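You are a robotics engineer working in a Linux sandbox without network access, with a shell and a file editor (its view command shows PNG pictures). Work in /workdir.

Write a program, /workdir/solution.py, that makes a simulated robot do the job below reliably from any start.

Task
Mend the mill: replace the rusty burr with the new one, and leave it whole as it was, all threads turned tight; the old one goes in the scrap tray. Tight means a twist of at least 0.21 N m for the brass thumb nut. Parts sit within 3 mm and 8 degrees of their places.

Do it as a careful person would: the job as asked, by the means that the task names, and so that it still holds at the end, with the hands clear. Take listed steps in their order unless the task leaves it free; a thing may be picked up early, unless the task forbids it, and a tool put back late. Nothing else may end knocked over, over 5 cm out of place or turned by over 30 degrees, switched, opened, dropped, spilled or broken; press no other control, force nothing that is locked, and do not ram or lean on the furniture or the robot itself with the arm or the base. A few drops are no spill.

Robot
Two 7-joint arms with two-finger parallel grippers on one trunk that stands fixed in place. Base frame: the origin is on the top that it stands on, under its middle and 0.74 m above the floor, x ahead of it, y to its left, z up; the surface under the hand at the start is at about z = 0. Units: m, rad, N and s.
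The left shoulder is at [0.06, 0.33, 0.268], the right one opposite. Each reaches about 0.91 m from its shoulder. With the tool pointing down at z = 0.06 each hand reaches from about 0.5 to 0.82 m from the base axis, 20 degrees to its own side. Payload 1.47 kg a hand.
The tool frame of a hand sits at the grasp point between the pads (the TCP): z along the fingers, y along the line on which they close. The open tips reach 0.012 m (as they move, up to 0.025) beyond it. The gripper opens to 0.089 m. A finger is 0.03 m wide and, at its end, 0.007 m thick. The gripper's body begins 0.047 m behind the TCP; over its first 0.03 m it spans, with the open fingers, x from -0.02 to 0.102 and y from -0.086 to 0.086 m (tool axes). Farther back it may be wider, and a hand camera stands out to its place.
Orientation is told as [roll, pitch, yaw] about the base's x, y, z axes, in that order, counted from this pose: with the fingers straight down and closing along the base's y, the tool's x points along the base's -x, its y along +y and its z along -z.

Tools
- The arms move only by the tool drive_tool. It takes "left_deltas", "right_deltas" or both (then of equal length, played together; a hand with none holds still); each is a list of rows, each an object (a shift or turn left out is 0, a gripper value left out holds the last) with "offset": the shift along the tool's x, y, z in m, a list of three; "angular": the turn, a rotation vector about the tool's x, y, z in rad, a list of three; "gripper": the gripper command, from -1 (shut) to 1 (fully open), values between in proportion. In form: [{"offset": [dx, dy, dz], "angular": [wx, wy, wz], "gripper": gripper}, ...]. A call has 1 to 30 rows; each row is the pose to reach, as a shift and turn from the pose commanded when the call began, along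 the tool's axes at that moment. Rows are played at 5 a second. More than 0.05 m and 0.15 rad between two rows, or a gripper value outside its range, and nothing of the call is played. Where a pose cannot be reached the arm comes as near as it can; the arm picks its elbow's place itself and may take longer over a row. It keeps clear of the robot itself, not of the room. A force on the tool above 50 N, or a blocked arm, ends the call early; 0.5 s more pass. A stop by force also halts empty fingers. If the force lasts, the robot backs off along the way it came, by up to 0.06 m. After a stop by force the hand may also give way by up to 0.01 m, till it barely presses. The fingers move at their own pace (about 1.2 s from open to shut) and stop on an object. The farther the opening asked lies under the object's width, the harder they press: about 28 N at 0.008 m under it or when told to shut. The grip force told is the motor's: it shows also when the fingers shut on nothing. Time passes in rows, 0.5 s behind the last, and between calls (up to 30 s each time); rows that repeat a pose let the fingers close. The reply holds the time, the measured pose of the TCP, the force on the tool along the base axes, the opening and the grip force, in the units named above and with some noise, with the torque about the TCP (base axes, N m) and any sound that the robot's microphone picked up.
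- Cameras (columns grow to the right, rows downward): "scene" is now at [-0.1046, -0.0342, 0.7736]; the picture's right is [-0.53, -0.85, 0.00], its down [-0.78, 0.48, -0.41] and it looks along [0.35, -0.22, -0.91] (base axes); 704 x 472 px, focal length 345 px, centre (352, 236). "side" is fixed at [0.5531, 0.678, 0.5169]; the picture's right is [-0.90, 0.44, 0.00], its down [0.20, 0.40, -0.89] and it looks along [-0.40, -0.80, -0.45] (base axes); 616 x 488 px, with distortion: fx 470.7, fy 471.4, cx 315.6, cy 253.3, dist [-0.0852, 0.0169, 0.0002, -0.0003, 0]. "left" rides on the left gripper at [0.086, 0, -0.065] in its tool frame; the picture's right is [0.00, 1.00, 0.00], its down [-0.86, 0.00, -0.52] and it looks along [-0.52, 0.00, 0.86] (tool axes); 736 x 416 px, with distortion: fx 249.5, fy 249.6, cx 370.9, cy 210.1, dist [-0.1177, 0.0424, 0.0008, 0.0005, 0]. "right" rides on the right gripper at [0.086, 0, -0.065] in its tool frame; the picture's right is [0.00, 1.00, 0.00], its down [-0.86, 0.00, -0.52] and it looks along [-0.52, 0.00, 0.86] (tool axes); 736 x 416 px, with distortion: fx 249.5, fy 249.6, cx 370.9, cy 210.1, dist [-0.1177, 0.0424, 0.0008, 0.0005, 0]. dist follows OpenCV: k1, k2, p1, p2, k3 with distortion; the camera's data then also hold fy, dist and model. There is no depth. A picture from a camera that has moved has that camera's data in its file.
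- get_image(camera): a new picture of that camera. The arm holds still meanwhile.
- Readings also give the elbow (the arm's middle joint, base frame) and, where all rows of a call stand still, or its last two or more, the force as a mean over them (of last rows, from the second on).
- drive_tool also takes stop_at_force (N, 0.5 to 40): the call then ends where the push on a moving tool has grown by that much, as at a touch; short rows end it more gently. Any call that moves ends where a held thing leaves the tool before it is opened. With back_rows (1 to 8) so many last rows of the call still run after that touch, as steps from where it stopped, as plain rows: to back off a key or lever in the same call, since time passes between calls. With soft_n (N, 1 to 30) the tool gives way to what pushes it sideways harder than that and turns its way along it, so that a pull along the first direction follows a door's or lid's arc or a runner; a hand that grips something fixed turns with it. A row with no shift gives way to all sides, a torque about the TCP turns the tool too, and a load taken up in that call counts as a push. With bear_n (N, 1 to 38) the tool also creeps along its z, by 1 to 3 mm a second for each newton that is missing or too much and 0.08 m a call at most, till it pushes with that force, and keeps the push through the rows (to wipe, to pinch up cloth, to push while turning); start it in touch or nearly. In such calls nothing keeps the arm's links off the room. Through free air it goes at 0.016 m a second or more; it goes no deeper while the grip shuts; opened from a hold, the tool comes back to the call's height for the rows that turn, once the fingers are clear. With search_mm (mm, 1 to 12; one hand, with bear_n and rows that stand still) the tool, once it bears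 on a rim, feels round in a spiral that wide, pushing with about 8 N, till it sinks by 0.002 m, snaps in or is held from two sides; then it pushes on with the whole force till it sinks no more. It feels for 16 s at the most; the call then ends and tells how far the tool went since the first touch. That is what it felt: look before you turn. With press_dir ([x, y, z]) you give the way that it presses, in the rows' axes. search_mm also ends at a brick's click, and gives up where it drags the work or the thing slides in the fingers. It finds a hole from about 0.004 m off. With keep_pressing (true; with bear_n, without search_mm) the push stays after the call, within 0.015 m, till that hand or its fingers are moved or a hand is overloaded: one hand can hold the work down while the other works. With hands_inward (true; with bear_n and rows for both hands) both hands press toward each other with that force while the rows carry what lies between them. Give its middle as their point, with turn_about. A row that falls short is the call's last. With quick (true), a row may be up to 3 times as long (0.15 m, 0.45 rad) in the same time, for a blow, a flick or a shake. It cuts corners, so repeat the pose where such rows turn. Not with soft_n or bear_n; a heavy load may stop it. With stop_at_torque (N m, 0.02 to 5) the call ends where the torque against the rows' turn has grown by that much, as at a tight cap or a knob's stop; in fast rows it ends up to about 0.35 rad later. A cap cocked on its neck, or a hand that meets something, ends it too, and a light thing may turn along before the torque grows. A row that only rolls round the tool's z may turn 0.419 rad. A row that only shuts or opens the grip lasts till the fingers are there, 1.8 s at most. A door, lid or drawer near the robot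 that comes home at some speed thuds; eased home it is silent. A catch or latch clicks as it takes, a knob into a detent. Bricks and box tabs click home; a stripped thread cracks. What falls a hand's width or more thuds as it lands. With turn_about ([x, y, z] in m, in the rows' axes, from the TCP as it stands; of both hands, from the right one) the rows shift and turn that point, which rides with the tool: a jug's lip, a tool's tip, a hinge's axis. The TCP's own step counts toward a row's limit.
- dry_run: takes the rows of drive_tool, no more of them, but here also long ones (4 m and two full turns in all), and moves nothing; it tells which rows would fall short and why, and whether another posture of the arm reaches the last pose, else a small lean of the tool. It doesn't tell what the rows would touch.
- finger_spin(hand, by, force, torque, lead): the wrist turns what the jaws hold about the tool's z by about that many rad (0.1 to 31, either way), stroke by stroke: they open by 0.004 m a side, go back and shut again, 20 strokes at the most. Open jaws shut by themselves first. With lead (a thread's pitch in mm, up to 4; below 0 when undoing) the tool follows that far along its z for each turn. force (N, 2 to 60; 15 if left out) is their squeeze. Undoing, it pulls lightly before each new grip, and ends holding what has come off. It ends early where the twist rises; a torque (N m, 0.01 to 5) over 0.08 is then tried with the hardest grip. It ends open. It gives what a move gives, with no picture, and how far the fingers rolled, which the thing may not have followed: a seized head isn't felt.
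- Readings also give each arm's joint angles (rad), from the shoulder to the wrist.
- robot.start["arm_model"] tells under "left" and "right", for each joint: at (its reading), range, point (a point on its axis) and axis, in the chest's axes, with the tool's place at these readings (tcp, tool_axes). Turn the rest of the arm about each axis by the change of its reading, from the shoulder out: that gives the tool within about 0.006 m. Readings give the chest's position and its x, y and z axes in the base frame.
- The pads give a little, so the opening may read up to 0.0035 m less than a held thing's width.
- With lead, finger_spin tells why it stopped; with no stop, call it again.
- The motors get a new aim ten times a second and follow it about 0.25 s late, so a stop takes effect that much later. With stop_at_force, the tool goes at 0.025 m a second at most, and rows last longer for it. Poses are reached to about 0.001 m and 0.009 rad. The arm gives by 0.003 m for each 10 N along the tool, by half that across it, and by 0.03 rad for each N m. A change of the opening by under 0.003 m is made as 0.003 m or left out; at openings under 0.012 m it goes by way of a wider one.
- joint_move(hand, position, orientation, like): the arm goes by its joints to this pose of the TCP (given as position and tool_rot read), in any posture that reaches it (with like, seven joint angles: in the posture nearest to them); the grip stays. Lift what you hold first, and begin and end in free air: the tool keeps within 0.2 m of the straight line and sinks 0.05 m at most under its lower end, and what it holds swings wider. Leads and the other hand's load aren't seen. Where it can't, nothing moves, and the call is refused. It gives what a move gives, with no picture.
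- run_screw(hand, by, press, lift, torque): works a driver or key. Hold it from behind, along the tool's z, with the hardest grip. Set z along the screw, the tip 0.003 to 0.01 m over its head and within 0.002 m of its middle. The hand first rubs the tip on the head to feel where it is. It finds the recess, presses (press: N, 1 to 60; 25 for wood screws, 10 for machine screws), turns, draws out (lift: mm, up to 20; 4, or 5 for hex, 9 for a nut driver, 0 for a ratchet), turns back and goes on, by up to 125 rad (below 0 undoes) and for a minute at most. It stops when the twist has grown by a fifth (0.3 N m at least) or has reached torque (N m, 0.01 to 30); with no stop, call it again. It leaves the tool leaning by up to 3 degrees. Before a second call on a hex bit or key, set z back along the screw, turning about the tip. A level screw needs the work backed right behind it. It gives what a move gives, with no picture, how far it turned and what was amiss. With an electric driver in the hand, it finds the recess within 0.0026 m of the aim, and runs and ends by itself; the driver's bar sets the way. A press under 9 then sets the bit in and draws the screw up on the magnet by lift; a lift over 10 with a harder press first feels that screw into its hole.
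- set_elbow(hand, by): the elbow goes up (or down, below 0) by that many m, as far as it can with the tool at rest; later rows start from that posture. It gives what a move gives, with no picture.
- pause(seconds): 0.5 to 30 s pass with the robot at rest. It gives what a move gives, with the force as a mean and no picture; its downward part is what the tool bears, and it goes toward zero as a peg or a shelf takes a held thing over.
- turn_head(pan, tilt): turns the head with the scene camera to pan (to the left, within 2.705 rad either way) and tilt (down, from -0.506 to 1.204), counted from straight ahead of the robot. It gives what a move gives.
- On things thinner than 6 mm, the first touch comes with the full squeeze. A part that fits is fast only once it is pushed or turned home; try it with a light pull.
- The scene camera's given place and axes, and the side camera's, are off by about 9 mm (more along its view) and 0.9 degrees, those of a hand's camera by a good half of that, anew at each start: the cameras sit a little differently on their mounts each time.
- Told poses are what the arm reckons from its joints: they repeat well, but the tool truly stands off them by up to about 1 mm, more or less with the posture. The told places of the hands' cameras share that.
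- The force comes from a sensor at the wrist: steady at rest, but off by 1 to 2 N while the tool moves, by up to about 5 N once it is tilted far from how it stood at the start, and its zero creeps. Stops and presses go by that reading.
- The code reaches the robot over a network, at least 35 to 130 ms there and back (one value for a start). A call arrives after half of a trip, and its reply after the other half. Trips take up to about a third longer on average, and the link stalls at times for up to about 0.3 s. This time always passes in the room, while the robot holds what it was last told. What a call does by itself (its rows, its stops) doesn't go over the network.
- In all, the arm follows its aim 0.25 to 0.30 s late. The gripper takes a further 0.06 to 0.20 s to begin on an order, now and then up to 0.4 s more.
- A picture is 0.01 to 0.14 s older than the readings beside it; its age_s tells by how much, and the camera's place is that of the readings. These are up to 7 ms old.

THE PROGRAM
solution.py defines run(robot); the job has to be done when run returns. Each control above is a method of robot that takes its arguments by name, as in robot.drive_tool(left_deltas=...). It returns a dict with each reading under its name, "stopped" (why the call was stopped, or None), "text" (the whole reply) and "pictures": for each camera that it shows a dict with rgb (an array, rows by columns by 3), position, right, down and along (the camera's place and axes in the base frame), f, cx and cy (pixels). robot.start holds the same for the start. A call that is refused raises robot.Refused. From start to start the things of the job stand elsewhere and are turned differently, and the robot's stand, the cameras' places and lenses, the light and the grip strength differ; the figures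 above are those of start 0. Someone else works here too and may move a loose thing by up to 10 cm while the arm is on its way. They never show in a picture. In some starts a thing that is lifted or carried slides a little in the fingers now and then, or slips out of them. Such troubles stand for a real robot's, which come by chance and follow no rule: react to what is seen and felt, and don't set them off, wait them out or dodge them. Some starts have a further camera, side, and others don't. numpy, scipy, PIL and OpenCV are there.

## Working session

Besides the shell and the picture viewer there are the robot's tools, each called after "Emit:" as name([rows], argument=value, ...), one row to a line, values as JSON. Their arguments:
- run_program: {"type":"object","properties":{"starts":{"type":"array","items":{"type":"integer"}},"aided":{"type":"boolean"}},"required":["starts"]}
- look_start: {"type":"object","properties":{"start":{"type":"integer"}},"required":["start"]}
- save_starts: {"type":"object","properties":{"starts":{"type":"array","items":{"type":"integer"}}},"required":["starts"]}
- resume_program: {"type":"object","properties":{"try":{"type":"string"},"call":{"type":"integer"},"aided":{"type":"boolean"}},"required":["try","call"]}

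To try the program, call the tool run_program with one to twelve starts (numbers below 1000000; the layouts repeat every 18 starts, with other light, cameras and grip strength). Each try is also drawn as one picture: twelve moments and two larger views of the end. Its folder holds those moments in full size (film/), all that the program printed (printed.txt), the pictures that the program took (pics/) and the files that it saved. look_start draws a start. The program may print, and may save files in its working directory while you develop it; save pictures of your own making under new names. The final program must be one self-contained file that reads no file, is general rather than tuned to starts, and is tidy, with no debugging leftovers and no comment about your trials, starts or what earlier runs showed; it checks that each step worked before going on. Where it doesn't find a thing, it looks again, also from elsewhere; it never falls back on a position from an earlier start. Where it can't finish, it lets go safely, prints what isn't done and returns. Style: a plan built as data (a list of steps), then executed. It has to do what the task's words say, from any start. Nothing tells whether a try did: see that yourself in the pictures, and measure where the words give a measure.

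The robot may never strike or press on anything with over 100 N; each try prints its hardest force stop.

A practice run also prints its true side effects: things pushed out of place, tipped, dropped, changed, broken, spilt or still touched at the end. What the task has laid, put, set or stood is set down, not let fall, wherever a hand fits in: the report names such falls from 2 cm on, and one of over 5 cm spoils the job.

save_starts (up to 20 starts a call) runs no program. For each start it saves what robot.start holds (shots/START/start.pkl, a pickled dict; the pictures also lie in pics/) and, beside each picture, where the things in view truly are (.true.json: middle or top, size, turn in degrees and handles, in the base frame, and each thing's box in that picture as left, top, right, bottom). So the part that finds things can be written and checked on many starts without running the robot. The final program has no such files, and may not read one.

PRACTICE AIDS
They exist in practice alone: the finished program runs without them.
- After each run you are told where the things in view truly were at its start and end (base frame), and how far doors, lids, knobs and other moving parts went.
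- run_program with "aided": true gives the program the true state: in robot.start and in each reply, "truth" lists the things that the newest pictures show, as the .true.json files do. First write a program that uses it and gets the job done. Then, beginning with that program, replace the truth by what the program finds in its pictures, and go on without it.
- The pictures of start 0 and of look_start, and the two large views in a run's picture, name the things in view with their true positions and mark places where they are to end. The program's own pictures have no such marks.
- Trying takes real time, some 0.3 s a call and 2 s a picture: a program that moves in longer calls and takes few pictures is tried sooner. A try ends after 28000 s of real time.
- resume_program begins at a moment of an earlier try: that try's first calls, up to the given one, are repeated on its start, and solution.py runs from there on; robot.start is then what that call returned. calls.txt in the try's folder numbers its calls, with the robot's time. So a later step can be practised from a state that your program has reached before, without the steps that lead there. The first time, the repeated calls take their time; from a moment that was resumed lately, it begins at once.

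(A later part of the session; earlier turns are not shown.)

View /workdir/v/scene0.png

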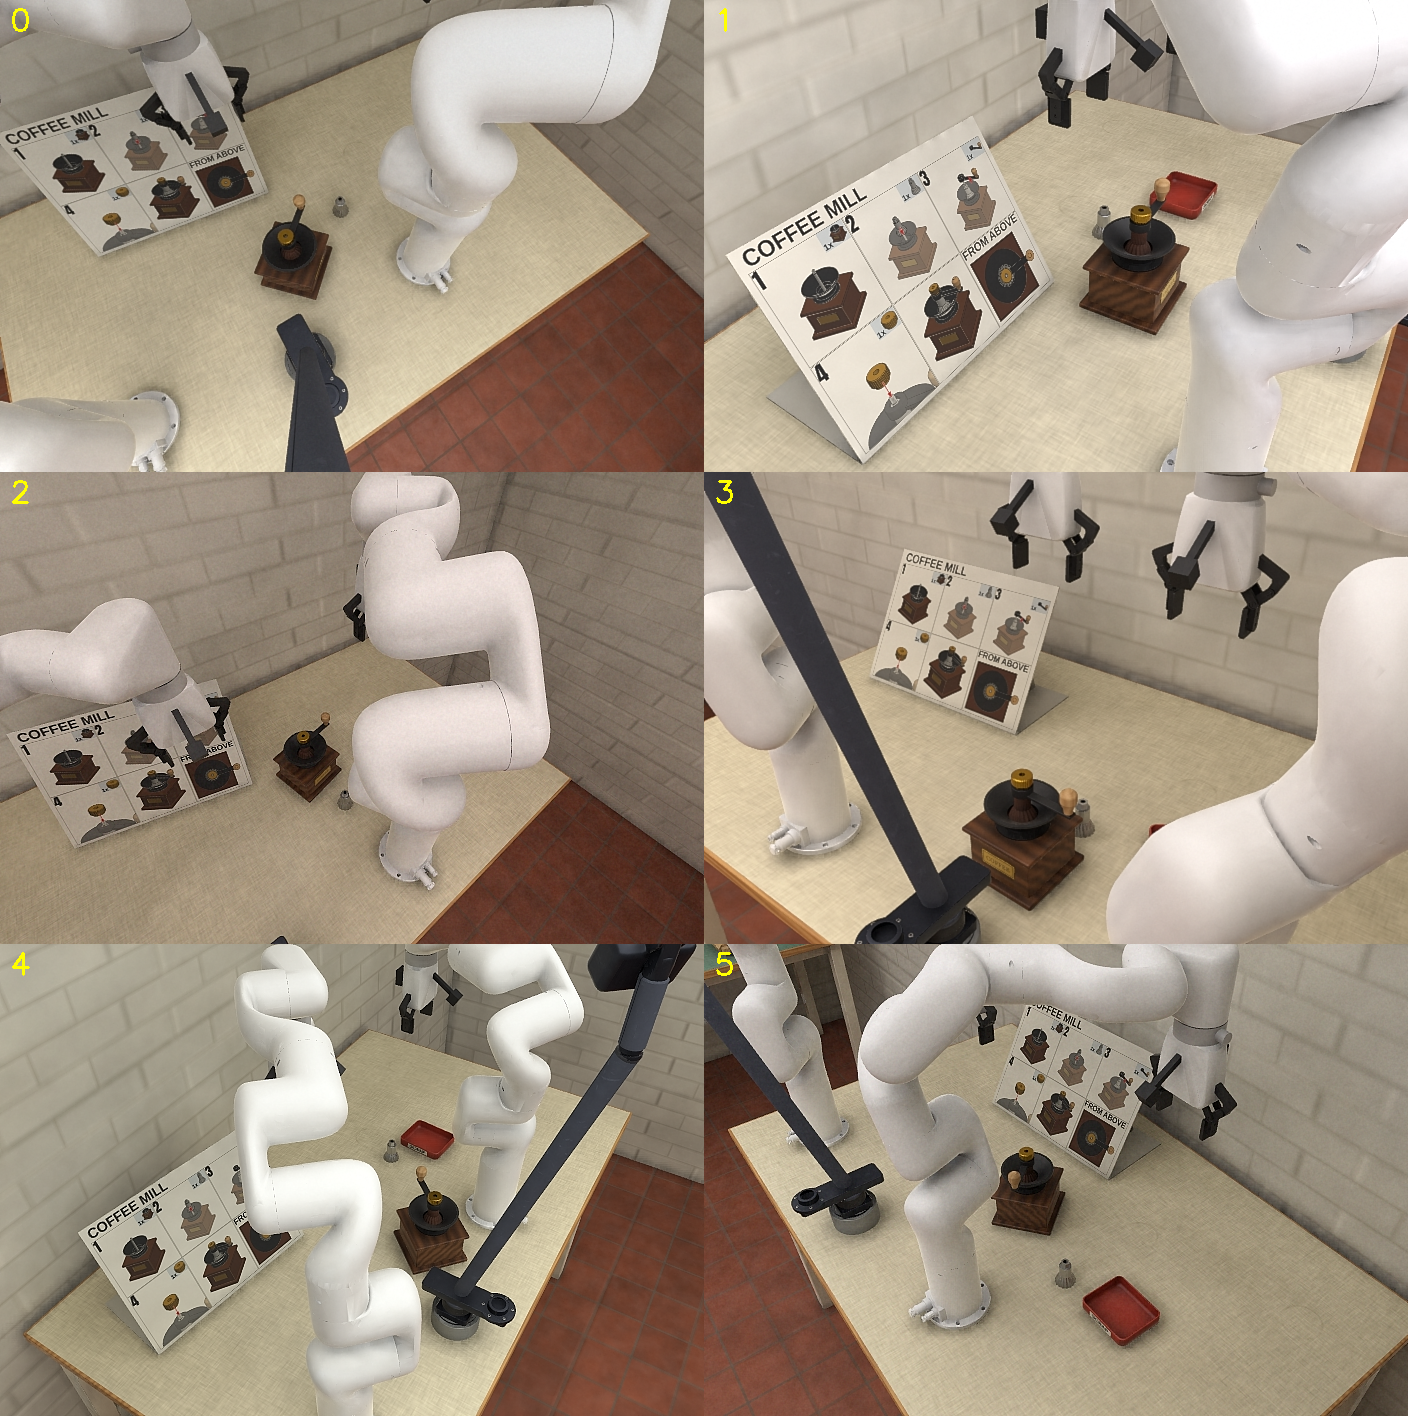

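View /workdir/v/scene1.png

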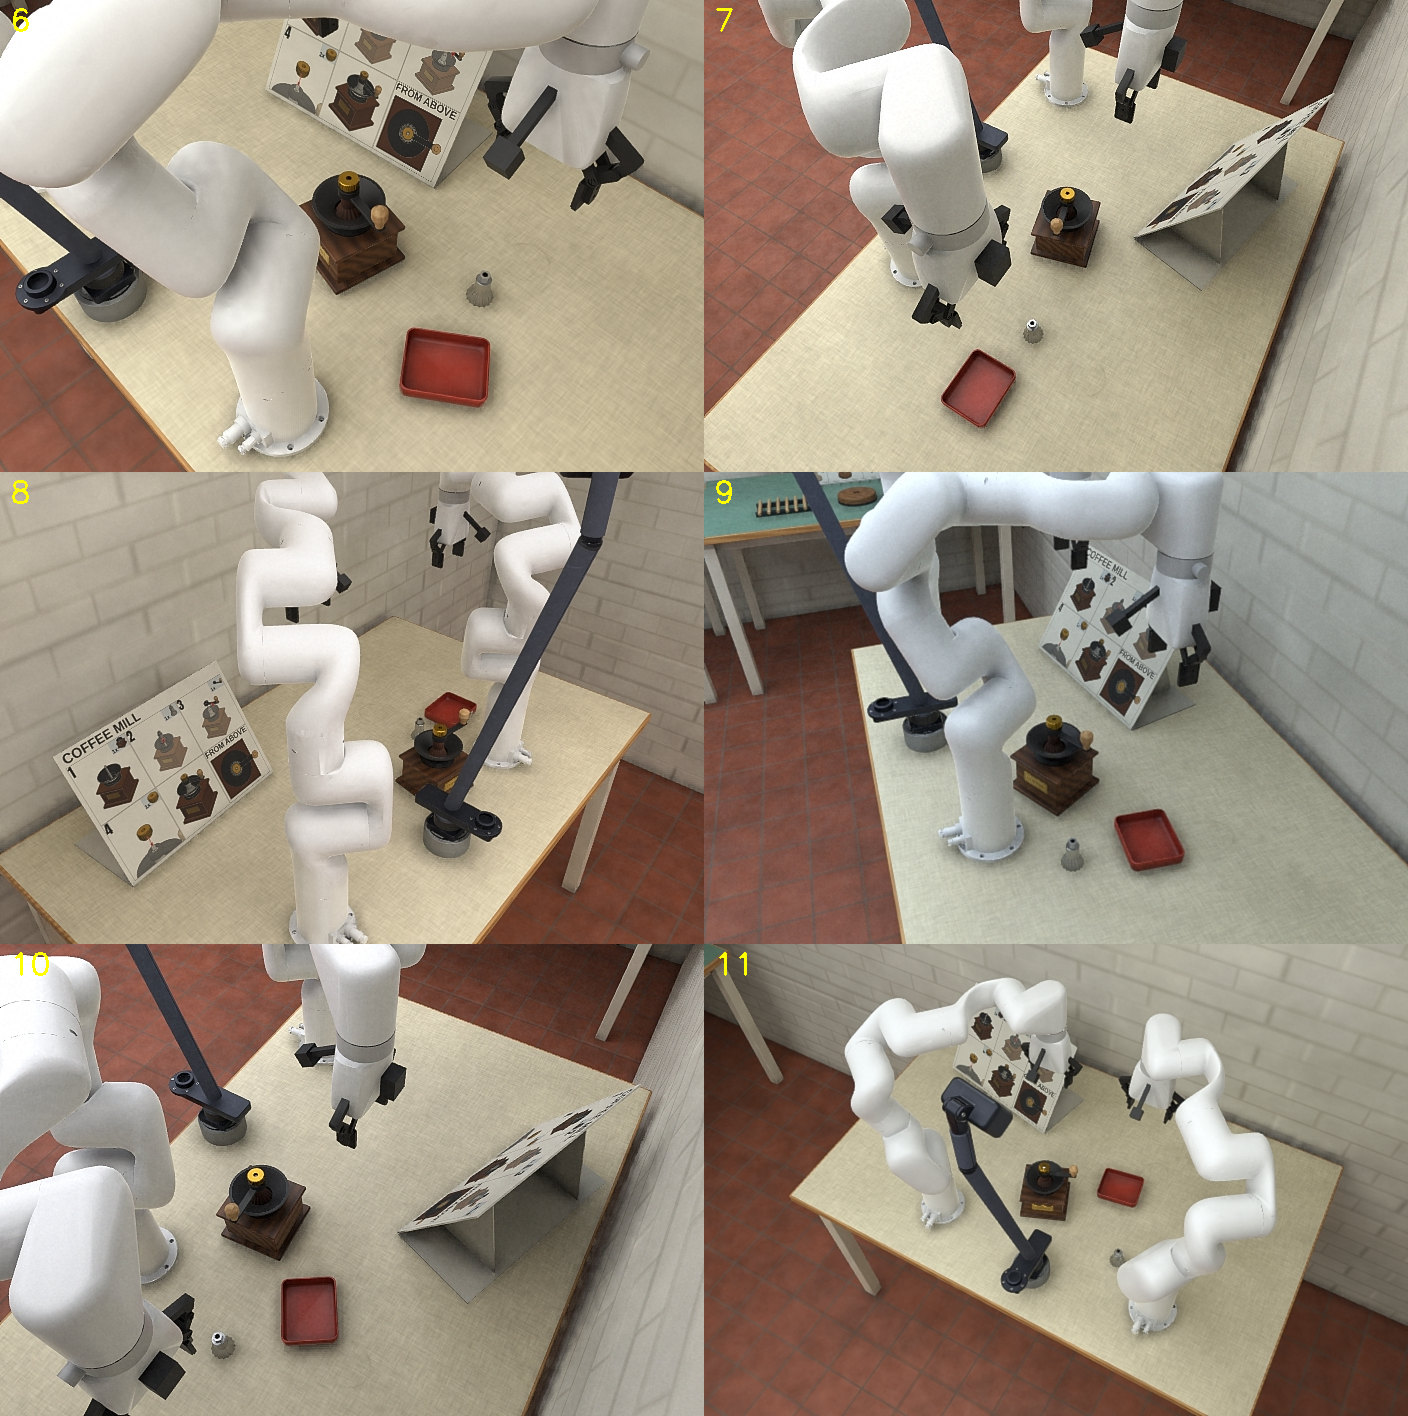

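View /workdir/v/scene2.png

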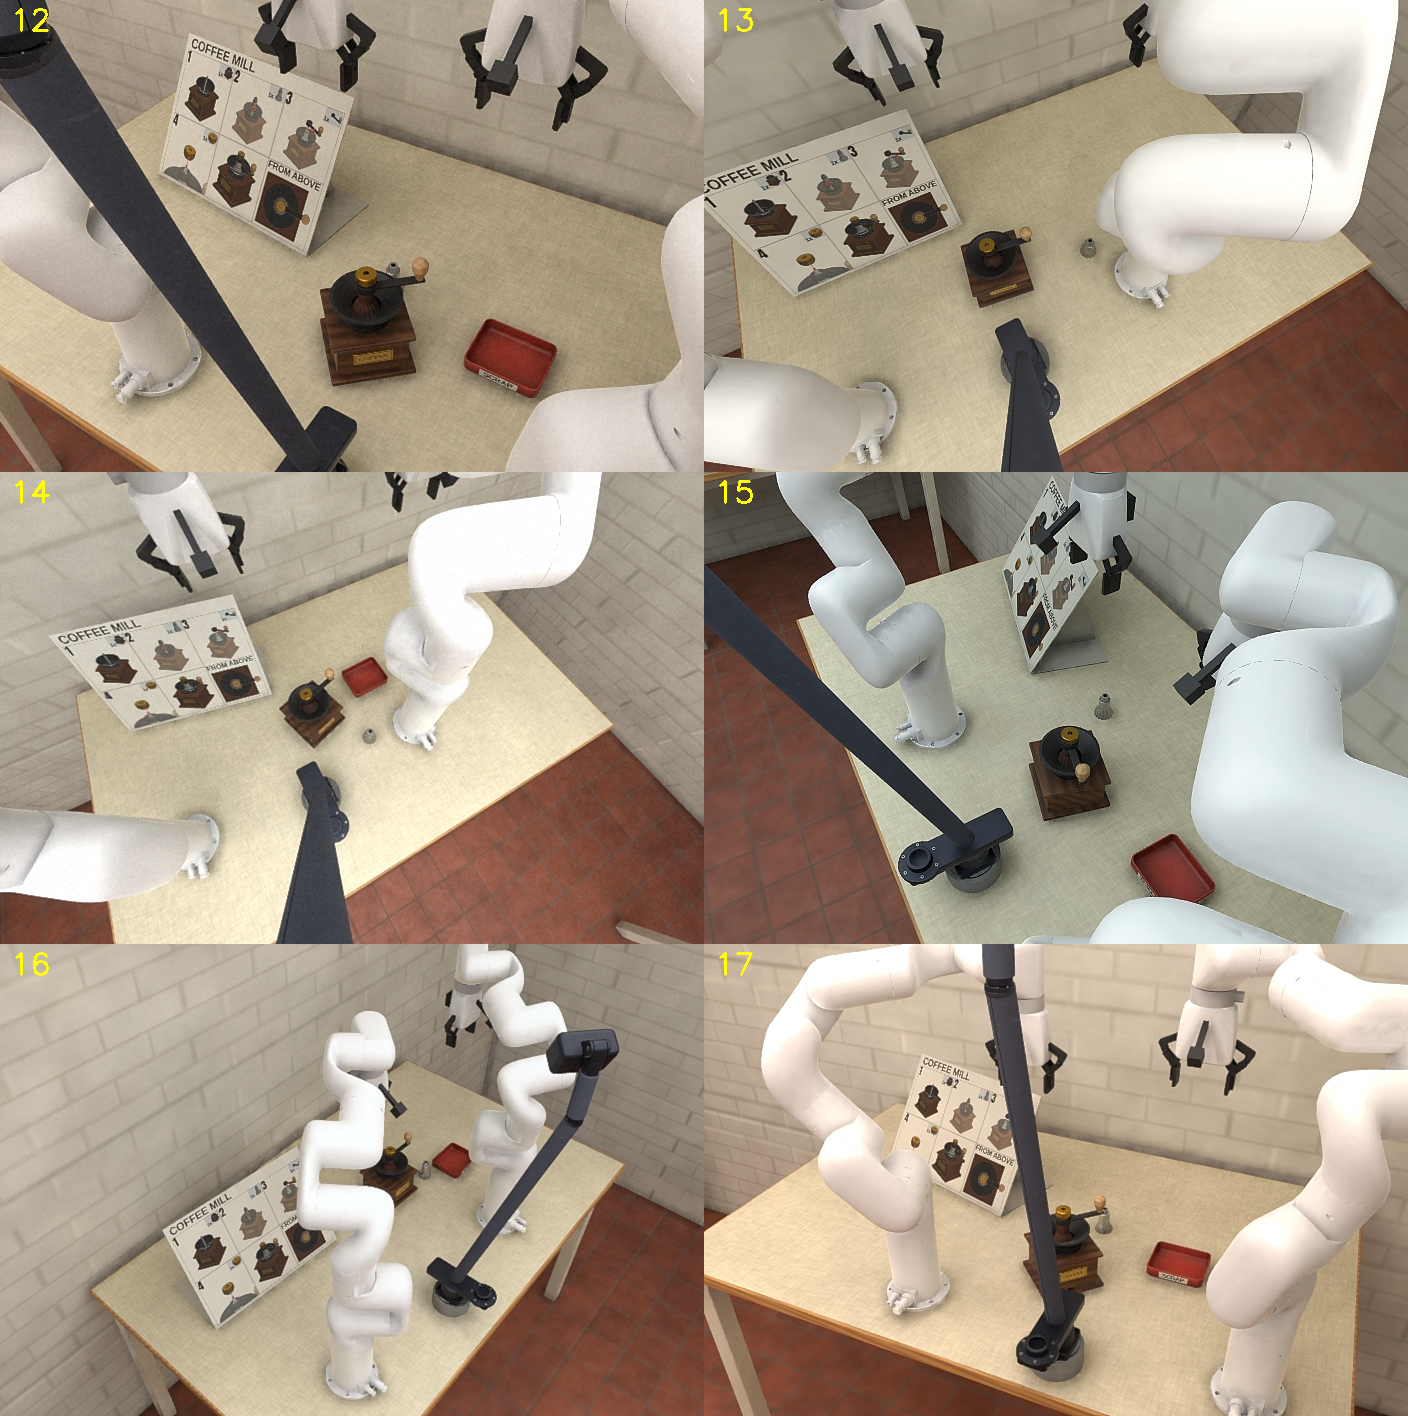

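```bash
mkdir -p /workdir/dev; cd /workdir; cat > dev/lib0.py <<'EOF'
import numpy as np, cv2, math, pickle
from scipy.spatial.transform import Rotation as Rot
R0 = np.diag([-1., 1., -1.])
def rpy_R(rpy): return Rot.from_euler('xyz', rpy).as_matrix() @ R0
def down(yaw=0., pitch=0., roll=0.): return rpy_R([roll, pitch, yaw])
class Bot:
    def __init__(s, robot):
        s.r = robot; s.last = robot.start; s.n = 0
        s.cmd = {h: s.pose(h) for h in ('left', 'right')}
    def pose(s, h):
        return np.array(s.last[h + '_position'], float), rpy_R(s.last[h + '_tool_rot'])
    def show(s, h, tag=''):
        l = s.last
        print(f"[{l['clock']:.1f}] {tag} {h} p={l[h+'_position']} r={l[h+'_tool_rot']} F={l[h+'_force']} T={l[h+'_torque']} w={l[h+'_width']} gf={l[h+'_gripper_force']} q={l[h+'_joint angles']} stop={l['stopped']}")
    def call(s, name, **kw):
        r = getattr(s.r, name)(**kw)
        if 'left_position' in r: s.last = r
        return r
    def move(s, h, p=None, R=None, grip=None, step=0.04, astep=0.14, hold=0, tag='', **kw):
        p0, Rc = s.pose(h)
        p = p0 if p is None else np.array(p, float); R = Rc if R is None else R
        while True:
            p0, Rc = s.pose(h)
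            d = Rc.T @ (p - p0); w = Rot.from_matrix(Rc.T @ R).as_rotvec()
            n = max(1, math.ceil(np.linalg.norm(d) / step), math.ceil(np.linalg.norm(w) / astep))
            m = min(n, 30 - hold)
            rows = [dict(offset=list(d * k / n), angular=list(w * k / n)) for k in range(1, m + 1)]
            if grip is not None:
                for r in rows: r['gripper'] = grip
            rows += [dict(rows[-1])] * hold
            r = s.call('drive_tool', **{h + '_deltas': rows}, **kw)
            s.show(h, tag)
            if m == n or r['stopped']: return r
    def grip(s, h, width, tag='grip'):
        g = float(np.clip(width / 0.089 * 2 - 1, -1, 1))
        r = s.call('drive_tool', **{h + '_deltas': [dict(gripper=g)]}); s.show(h, tag); return r
    def pic(s, cam, name=None):
        r = s.r.get_image(camera=cam)
        p = r['pictures'][cam]
        if name:
            cv2.imwrite(f'x_{name}.png', p['rgb'][:, :, ::-1])
            pickle.dump(dict(pic=p, last={k: v for k, v in s.last.items() if k != 'pictures'}, truth=r.get('truth')), open(f'x_{name}.pkl', 'wb'))
        return r
def things(r):
    t = r.get('truth')
    if isinstance(t, dict): t = t.get('things', t)
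    return {x['name']: x for x in t}
def cam_pose(target, dist, yaw, elev):
    """tool pose so that the hand camera looks at target from dist; elev = angle of view below the horizon"""
    R = down(yaw, pitch=-(math.radians(58.9) - elev))
    along = R @ np.array([-0.517, 0, 0.856])
    c = np.array(target) - dist * along
    return c - R @ np.array([0.086, 0, -0.065]), R
EOF
cat > dev/e1.py <<'EOF'
def run(robot):
    b = Bot(robot)
    print(robot.start['truth'])
    T = things(robot.start)
    m = np.array(T['coffee mill']['centre']); nb = np.array(T['new burr']['centre'])
    # leaflet with left
    p, R = cam_pose([0.50, 0.096, 0.14], 0.24, 0, math.radians(35))
    print(p)
    b.move('left', [0.33, 0.1, 0.33], down(0))
    p, R = cam_pose([0.50, 0.096, 0.16], 0.28, 0, math.radians(40))
    r = b.move('left', p, R); print(r['text']); print(r.keys())
    r = b.pic('left', 'leaf'); print(r['text']); print(r.keys())
    b.move('left', [0.3, 0.3, 0.4], down(0))
    for i, (yaw, el, d) in enumerate([(0, 59, 0.2), (0, 90, 0.17), (1.0, 59, 0.17), (0.75, 35, 0.2)]):
        p, R = cam_pose([m[0], m[1], 0.15], d, yaw, math.radians(el))
        b.move('right', p + [0, 0, 0.05], R); b.move('right', p, R)
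        b.pic('right', f'mill{i}')
    b.move('right', [nb[0], nb[1], 0.3], down(0.5))
    for i, (yaw, el, d) in enumerate([(0.5, 90, 0.15), (0.8, 59, 0.14)]):
        p, R = cam_pose([nb[0], nb[1], 0.057], d, yaw, math.radians(el))
        b.move('right', p, R)
        b.pic('right', f'nb{i}')
EOF
cat dev/lib0.py dev/e1.py > solution.py
```

```text
(no output)
```

Emit:
run_program(starts=[0], aided=true)

```text
start 0: the program ran to its end; ended at 24 s after 21 calls; force stops 0; side effects: none; picture: runs/002_start0/film.png
truly, at the start (base frame, m): coffee mill middle [0.198, -0.071, 0.083], turned -47.0 degrees; new burr middle [0.274, -0.233, 0.029], turned -103.0 degrees; mill crank middle [0.225, -0.099, 0.161], turned -47.0 degrees; brass thumb nut middle [0.198, -0.071, 0.162], turned -47.0 degrees; rusty burr middle [0.198, -0.071, 0.123], turned -47.0 degrees; scrap top [0.24, -0.49, 0.004], turned -90.0 degrees; leaflet middle [0.533, 0.096, 0.133], turned -97.0 degrees; scrap tray middle [0.24, -0.49, 0.013], turned -90.0 degrees
truly, at the end (base frame, m): coffee mill middle [0.198, -0.071, 0.083], turned -47.0 degrees; new burr middle [0.274, -0.233, 0.029], turned -103.0 degrees; mill crank middle [0.225, -0.099, 0.161], turned -47.0 degrees; brass thumb nut middle [0.198, -0.071, 0.162], turned -47.0 degrees; rusty burr middle [0.198, -0.071, 0.123], turned -47.0 degrees; scrap top [0.24, -0.49, 0.004], turned -90.0 degrees; scrap tray middle [0.24, -0.49, 0.013], turned -90.0 degrees; leaflet middle [0.533, 0.096, 0.133], turned -97.0 degrees
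ght_force', 'right_torque', 'right_width', 'right_gripper_force', 'right_joint angles', 'right_elbow', "left joints allow a turn about the tool's z of", 'chest position', 'chest axes', 'head pan, tilt', 'truth', 'pictures'])
taken
dict_keys(['stopped', 'text', 'taken', 'truth', 'pictures'])
[5.2]  left p=[0.2994, 0.3001, 0.3988] r=[0.0, -0.012, -0.002] F=[-0.4, -0.1, 0.3] T=[0.01, -0.04, -0.01] w=0.0888 gf=0.0 q=[0.595, -0.803, -0.246, 2.175, -0.183, 1.74, -2.754] stop=None
[8.5]  right p=[0.1918, -0.098, 0.311] r=[-0.002, -0.002, -0.002] F=[0.4, 0.0, 0.0] T=[-0.01, 0.06, -0.01] w=0.0888 gf=0.0 q=[-0.658, -1.497, 0.67, 2.3, 0.819, 2.133, 3.061] stop=None
[9.3]  right p=[0.1923, -0.0984, 0.3112] r=[0.0, 0.0, -0.002] F=[0.2, 0.0, 0.2] T=[0.01, 0.03, 0.0] w=0.0888 gf=0.0 q=[-0.66, -1.496, 0.668, 2.302, 0.82, 2.133, 3.061] stop=None
[10.2]  right p=[0.1923, -0.0984, 0.3113] r=[0.0, 0.0, -0.002] F=[0.4, 0.1, 0.1] T=[0.0, 0.06, -0.01] w=0.0888 gf=0.0 q=[-0.66, -1.496, 0.668, 2.302, 0.82, 2.133, 3.061] stop=None
[11.1]  right p=[0.1923, -0.0984, 0.3113] r=[0.0, 0.0, -0.002] F=[0.3, 0.2, -0.1] T=[-0.03, 0.05, 0.0] w=0.0888 gf=0.0 q=[-0.66, -1.496, 0.668, 2.302, 0.82, 2.133, 3.061] stop=None
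[13.4]  right p=[0.1967, -0.0722, 0.2806] r=[0.003, 0.007, 1.002] F=[0.0, -0.2, 0.3] T=[0.04, 0.0, -0.01] w=0.0888 gf=0.1 q=[-0.463, -1.368, 0.803, 2.351, 0.845, 1.927, 2.25] stop=None
[14.4]  right p=[0.1974, -0.0725, 0.2298] r=[0.003, -0.003, 1.0] F=[-0.1, 0.1, 0.2] T=[-0.02, -0.01, 0.0] w=0.0888 gf=0.1 q=[-0.412, -1.443, 0.897, 2.485, 0.942, 1.852, 2.248] stop=None
[15.9]  right p=[0.1546, -0.1117, 0.2907] r=[-0.004, -0.423, 0.751] F=[0.3, 0.0, -0.2] T=[0.02, 0.04, 0.01] w=0.0888 gf=0.0 q=[-0.23, -1.861, 0.49, 2.705, 0.899, 1.895, 2.555] stop=None
[17.6]  right p=[0.155, -0.1107, 0.2397] r=[-0.002, -0.413, 0.753] F=[0.2, -0.1, -0.1] T=[0.01, 0.03, 0.01] w=0.0888 gf=0.1 q=[0.433, -1.62, 0.623, 2.915, 0.714, 1.398, 2.96] stop=None
[19.4]  right p=[0.2735, -0.2339, 0.2999] r=[0.005, 0.0, 0.499] F=[0.0, 0.0, -0.1] T=[0.01, 0.01, -0.01] w=0.0888 gf=0.2 q=[-0.12, -0.937, 0.337, 2.508, 0.276, 1.548, 2.719] stop=None
[21.8]  right p=[0.3093, -0.2142, 0.1069] r=[0.0, 0.544, 0.498] F=[0.4, 0.1, 0.3] T=[0.0, 0.02, -0.01] w=0.0888 gf=0.1 q=[-1.176, -0.885, 1.517, 2.363, 0.644, 1.541, 2.44] stop=None
[23.5]  right p=[0.2839, -0.2232, 0.1124] r=[-0.002, -0.003, 0.805] F=[0.0, -0.1, -0.2] T=[0.01, 0.01, -0.01] w=0.0888 gf=0.1 q=[-0.508, -1.079, 1.021, 2.882, 0.927, 1.222, 2.065] stop=None
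```

```bash
cd /workdir; ls -R runs/002_start0 | head -60; cat runs/002_start0/printed.txt | cut -c1-900 | head -50; cat runs/002_start0/calls.txt | cut -c1-200
```

```text
runs/002_start0:
calls.txt
film
film.png
pics
printed.txt
solution.py
x_leaf.pkl
x_leaf.png
x_mill0.pkl
x_mill0.png
x_mill1.pkl
x_mill1.png
x_mill2.pkl
x_mill2.png
x_mill3.pkl
x_mill3.png
x_nb0.pkl
x_nb0.png
x_nb1.pkl
x_nb1.png

runs/002_start0/film:
00_0s.png
01_0s.png
02_5s.png
03_5s.png
04_10s.png
05_10s.png
06_16s.png
07_16s.png
08_22s.png
09_22s.png
10_24s.png
11_24s.png

runs/002_start0/pics:
000_left.json
000_left.png
000_right.json
000_right.png
000_scene.json
000_scene.png
000_side.json
000_side.png
003_left.json
003_left.png
008_right.json
008_right.png
012_right.json
012_right.png
015_right.json
015_right.png
019_right.json
019_right.png
023_right.json
023_right.png
025_right.json
025_right.png
[{'name': 'coffee mill', 'centre': [0.198, -0.071, 0.083], 'size': [0.132, 0.132, 0.165], 'yaw': -47.0, 'tilt': 0, 'foot_top_z': [0.0, 0.165]}, {'name': 'new burr', 'centre': [0.274, -0.233, 0.029], 'size': [0.042, 0.042, 0.057], 'yaw': -103.0, 'tilt': 0, 'foot_top_z': [0.0, 0.057]}, {'name': 'mill crank', 'centre': [0.225, -0.099, 0.161], 'size': [0.106, 0.033, 0.042], 'yaw': -47.0, 'tilt': 0, 'foot_top_z': [0.14, 0.182]}, {'name': 'brass thumb nut', 'centre': [0.198, -0.071, 0.162], 'size': [0.03, 0.03, 0.017], 'yaw': -47.0, 'tilt': 0, 'foot_top_z': [0.154, 0.171]}, {'name': 'rusty burr', 'centre': [0.198, -0.071, 0.123], 'size': [0.042, 0.042, 0.057], 'yaw': -47.0, 'tilt': 0, 'foot_top_z': [0.094, 0.151]}, {'name': 'scrap', 'top': [0.24, -0.49, 0.004], 'size': [0.114, 0.094], 'yaw': -90.0}, {'name': 'leaflet', 'centre': [0.533, 0.096, 0.133], 'size': [0.42, 0.193, 0.265], 'yaw': -97.0
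[0.40828712 0.096      0.25297003]
[1.8]  left p=[0.3297, 0.1006, 0.3295] r=[-0.002, -0.002, 0.0] F=[0.2, -0.2, 0.3] T=[0.04, 0.02, 0.0] w=0.0888 gf=0.0 q=[0.696, -0.424, 0.007, 2.162, 0.003, 1.403, -2.44] stop=None
[3.0]  left p=[0.3882, 0.0959, 0.3067] r=[0.002, -0.321, 0.002] F=[1.1, -0.3, -0.3] T=[0.01, 0.15, 0.01] w=0.0888 gf=0.0 q=[0.646, -0.452, 0.068, 2.332, -0.211, 1.026, -2.342] stop=None
clock: 3.0
left_position: [0.3882, 0.0959, 0.3067]
left_tool_rot: [0.002, -0.321, 0.002]
left_force: [1.1, -0.3, -0.3]
left_torque: [0.01, 0.15, 0.01]
left_width: 0.0888
left_gripper_force: 0.0
left_joint angles: [0.646, -0.452, 0.068, 2.332, -0.211, 1.026, -2.342]
left_elbow: [-0.0069, 0.3761, 0.5539]
right_position: [0.3773, -0.5238, 0.3964]
right_tool_rot: [0.0, 0.0, -0.002]
right_force: [0.1, -0.1, -0.1]
right_torque: [0.02, 0.01, 0.0]
right_width: 0.0888
right_gripper_force: 0.0
right_joint angles: [-1.079, -0.37, 0.408, 1.89, 0.145, 1.593, 2.45]
right_elbow: [0.0488, -0.2659, 0.5591]
left joints allow a turn about the tool's z of: [0.873, -6.283]
chest position: [-0.0, -0.0002, 0.2679]
chest axes: [[1.0, 0.0, 0.0], [0.0, 1.0, 0.0], [0.0, 0.0, 1.0]]
head pan, tilt: [-0.553, 1.147]
dict_keys(['stopped', 'text', 'clock', 'left_position', 'left_tool_rot', 'left_force', 'left_torque', 'left_width', 'left_gripper_force', 'left_joint angles', 'left_elbow', 'right_position', 'right_tool_rot', 'right_force', 'right_torque', 'right_width', 'right_gripper_force', 'right_joint angles', 'right_elbow', "left joints allow a turn about the tool's z of", 'chest position', 'chest axes', 'head pan, tilt', 'truth', 'pictures'])
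taken
dict_keys(['stopped', 'text', 'taken', 'truth', 'pictures'])
[5.2]  left p=[0.2994, 0.3001, 0.3988] r=[0.0, -0.012, -0.002] F=[-0.4, -0.1, 0.3] T=[0.01, -0.04, -0.01] w=0.0888 gf=0.0 q=[0.595, -0.803, -0.246, 2.175, -0.183, 1.74, -2.754] stop=None
[8.5]  right p=[0.1918, -0.098, 0.311] r=[-0.002, -0.002, -0.002] F=[0.4, 0.0, 0.0] T=[-0.01, 0.06, -0.01] w=0.0888 gf=0.0 q=[-0.658, -1.497, 0.67, 2.3, 0.819, 2.133, 3.061] stop=None
[9.3]  right p=[0.1923, -0.0984, 0.3112] r=[0.0, 0.0, -0.002] F=[0.2, 0.0, 0.2] T=[0.01, 0.03, 0.0] w=0.0888 gf=0.0 q=[-0.66, -1.496, 0.668, 2.302, 0.82, 2.133, 3.061] stop=None
[10.2]  right p=[0.1923, -0.0984, 0.3113] r=[0.0, 0.0, -0.002] F=[0.4, 0.1, 0.1] T=[0.0, 0.06, -0.01] w=0.0888 gf=0.0 q=[-0.66, -1.496, 0.668, 2.302, 0.82, 2.133, 3.061] stop=None
[11.1]  right p=[0.1923, -0.0984, 0.3113] r=[0.0, 0.0, -0.002] F=[0.3, 0.2, -0.1] T=[-0.03, 0.05, 0.0] w=0.0888 gf=0.0 q=[-0.66, -1.496, 0.668, 2.302, 0.82, 2.133, 3.061] stop=None
[13.4]  right p=[0.1967, -0.0722, 0.2806] r=[0.003, 0.007, 1.002] F=[0.0, -0.2, 0.3] T=[0.04, 0.0, -0.01] w=0.0888 gf=0.1 q=[-0.463, -1.368, 0.803, 2.351, 0.845, 1.927, 2.25] stop=None
[14.4]  right p=[0.1974, -0.0725, 0.2298] r=[0.003, -0.003, 1.0] F=[-0.1, 0.1, 0.2] T=[-0.02, -0.01, 0.0] w=0.0888 gf=0.1 q=[-0.412, -1.443, 0.897, 2.485, 0.942, 1.852, 2.248] stop=None
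[15.9]  right p=[0.1546, -0.1117, 0.2907] r=[-0.004, -0.423, 0.751] F=[0.3, 0.0, -0.2] T=[0.02, 0.04, 0.01] w=0.0888 gf=0.0 q=[-0.23, -1.861, 0.49, 2.705, 0.899, 1.895, 2.555] stop=None
[17.6]  right p=[0.155, -0.1107, 0.2397] r=[-0.002, -0.413, 0.753] F=[0.2, -0.1, -0.1] T=[0.01, 0.03, 0.01] w=0.0888 gf=0.1 q=[0.433, -1.62, 0.623, 2.915, 0.714, 1.398, 2.96] stop=None
[19.4]  right p=[0.2735, -0.2339, 0.2999] r=[0.005, 0.0, 0.499] F=[0.0, 0.0, -0.1] T=[0.01, 0.01, -0.01] w=0.0888 gf=0.2 q=[-0.12, -0.937, 0.337, 2.508, 0.276, 1.548, 2.719] stop=None
[21.8]  right p=[0.3093, -0.2142, 0.1069] r=[0.0, 0.544, 0.498] F=[0.4, 0.1, 0.3] T=[0.0, 0.02, -0.01] w=0.0888 gf=0.1 q=[-1.176, -0.885, 1.517, 2.363, 0.644, 1.541, 2.44] stop=None
[23.5]  right p=[0.2839, -0.2232, 0.1124] r=[-0.002, -0.003, 0.805] F=[0.0, -0.1, -0.2] T=[0.01, 0.01, -0.01] w=0.0888 gf=0.1 q=[-0.508, -1.079, 1.021, 2.882, 0.927, 1.222, 2.065] stop=None
1 1.8 s drive_tool
2 3.0 s drive_tool
3 3.1 s get_image
4 5.2 s drive_tool
5 8.5 s drive_tool
6 9.3 s drive_tool
7 9.4 s get_image
8 10.2 s drive_tool
9 11.1 s drive_tool
10 11.1 s get_image
11 13.4 s drive_tool
12 14.4 s drive_tool
13 14.5 s get_image
14 15.9 s drive_tool
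15 17.6 s drive_tool
16 17.7 s get_image
17 19.4 s drive_tool
18 21.8 s drive_tool
19 21.8 s get_image
20 23.5 s drive_tool
21 23.6 s get_image
```

```bash
cd /workdir; cat > dev/mont.py <<'EOF'
import sys,cv2,numpy as np
# mont.py out cols scale crop(x0,y0,x1,y1 or -) files...
out,cols,sc,crop=sys.argv[1],int(sys.argv[2]),float(sys.argv[3]),sys.argv[4]
ims=[]
for f in sys.argv[5:]:
    im=cv2.imread(f)
    if crop!='-':
        x0,y0,x1,y1=map(int,crop.split(',')); im=im[y0:y1,x0:x1]
    im=cv2.resize(im,None,fx=sc,fy=sc,interpolation=cv2.INTER_CUBIC if sc>1 else cv2.INTER_AREA)
    cv2.putText(im,f.split('/')[-1][:-4],(4,14),0,0.5,(0,255,255),1)
    ims.append(im)
h=max(i.shape[0] for i in ims); w=max(i.shape[1] for i in ims)
ims=[cv2.copyMakeBorder(i,0,h-i.shape[0],0,w-i.shape[1],0) for i in ims]
while len(ims)%cols: ims.append(ims[0]*0)
cv2.imwrite(out,np.vstack([np.hstack(ims[i:i+cols]) for i in range(0,len(ims),cols)]))
EOF
R=runs/002_start0; python3 -c "
import cv2
im=cv2.imread('$R/x_leaf.png')[::-1,::-1]
cv2.imwrite('v/leaf.png',cv2.resize(im[40:400,120:620],None,fx=3,fy=3,interpolation=cv2.INTER_CUBIC))"
python3 dev/mont.py v/m.png 2 2.2 210,80,530,330 $R/x_mill2.png $R/x_mill3.png $R/x_nb0.png $R/x_nb1.png
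```

```text
(no output)
```

View /workdir/v/leaf.png

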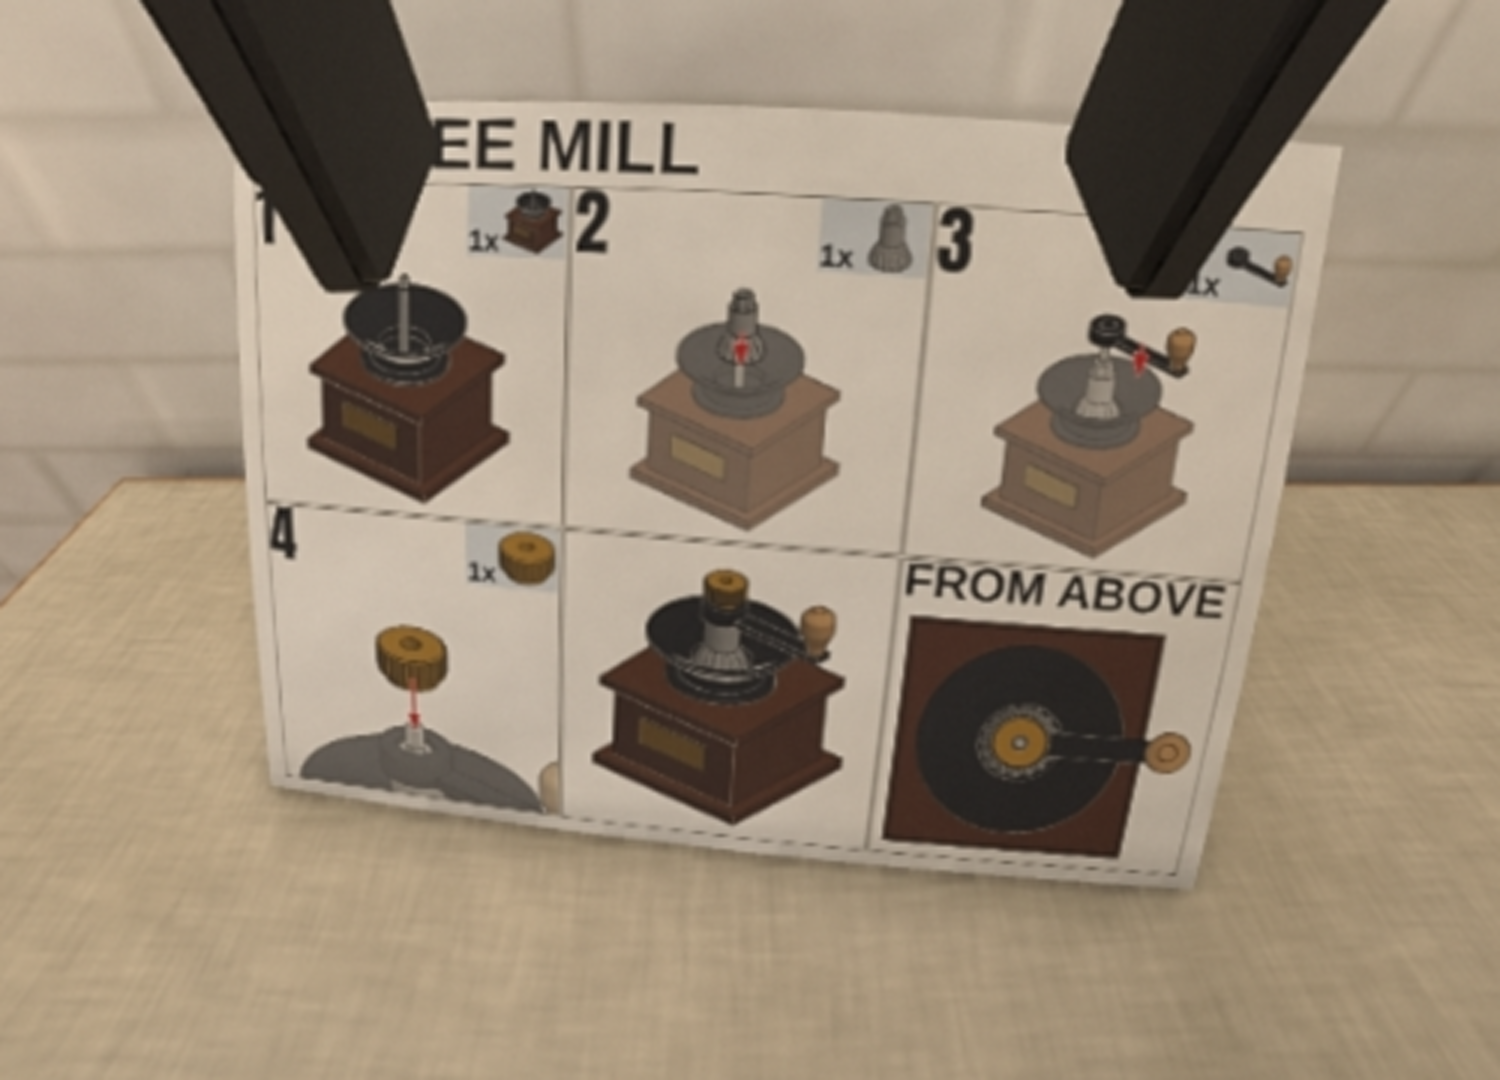

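View /workdir/v/m.png

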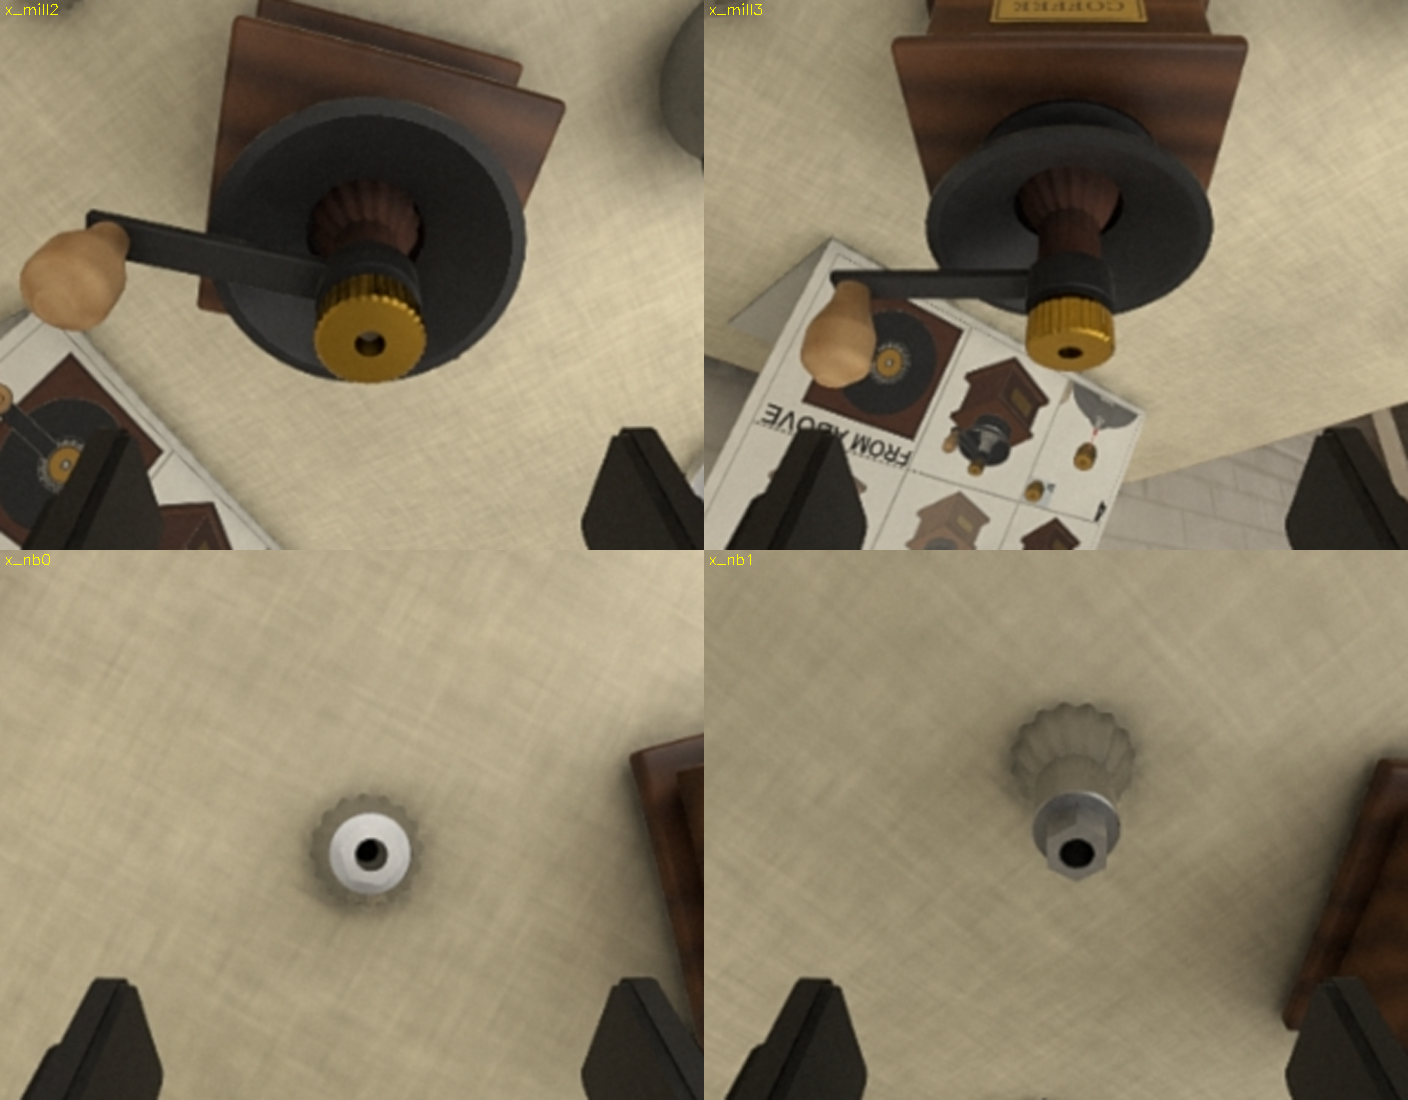

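```bash
cd /workdir; cat > dev/e2.py <<'EOF'
def tt(r, *names):
    for n, t in things(r).items():
        if not names or any(k in n for k in names): print('    ', n, t.get('centre'), t.get('yaw'), t.get('tilt'), t.get('foot_top_z'))
def extra(r):
    print('   >>', [l for l in r['text'].split('\n') if not l.startswith(('left_', 'right_', 'chest', 'clock'))])
def run(robot):
    b = Bot(robot)
    T = things(robot.start)
    m = np.array(T['coffee mill']['centre']); nb = np.array(T['new burr']['centre'])
    b.move('left', [0.3, 0.25, 0.4], down(0))
    h = 'right'
    b.move(h, [0.47, -0.42, 0.04], down(0.5))
    for w in (0.088, 0.06, 0.04, 0.03, 0.02, 0.0):
        b.grip(h, w)
        r = b.move(h, [0.47, -0.42, 0.005], step=0.003, stop_at_force=3, tag=f'touch {w}'); extra(r)
        b.call('pause', seconds=0.5); b.show(h)
        b.move(h, [0.47, -0.42, 0.033])
        b.pic(h, f'w{int(w*1000)}')
    b.move(h, [0.47, -0.42, 0.3], grip=0.2)
    b.move(h, [m[0], m[1], 0.25], down(0.3))
    b.move(h, [m[0], m[1], 0.18], down(0.3), hold=2)
    tt(b.pic(h, 'pre'))
    r = b.call('finger_spin', hand=h, by=-6, force=25, lead=-1.0); b.show(h); extra(r)
    tt(b.pic(h, 'spin1'), 'nut', 'mill')
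EOF
cat dev/lib0.py dev/e2.py > solution.py
```

```text
(no output)
```

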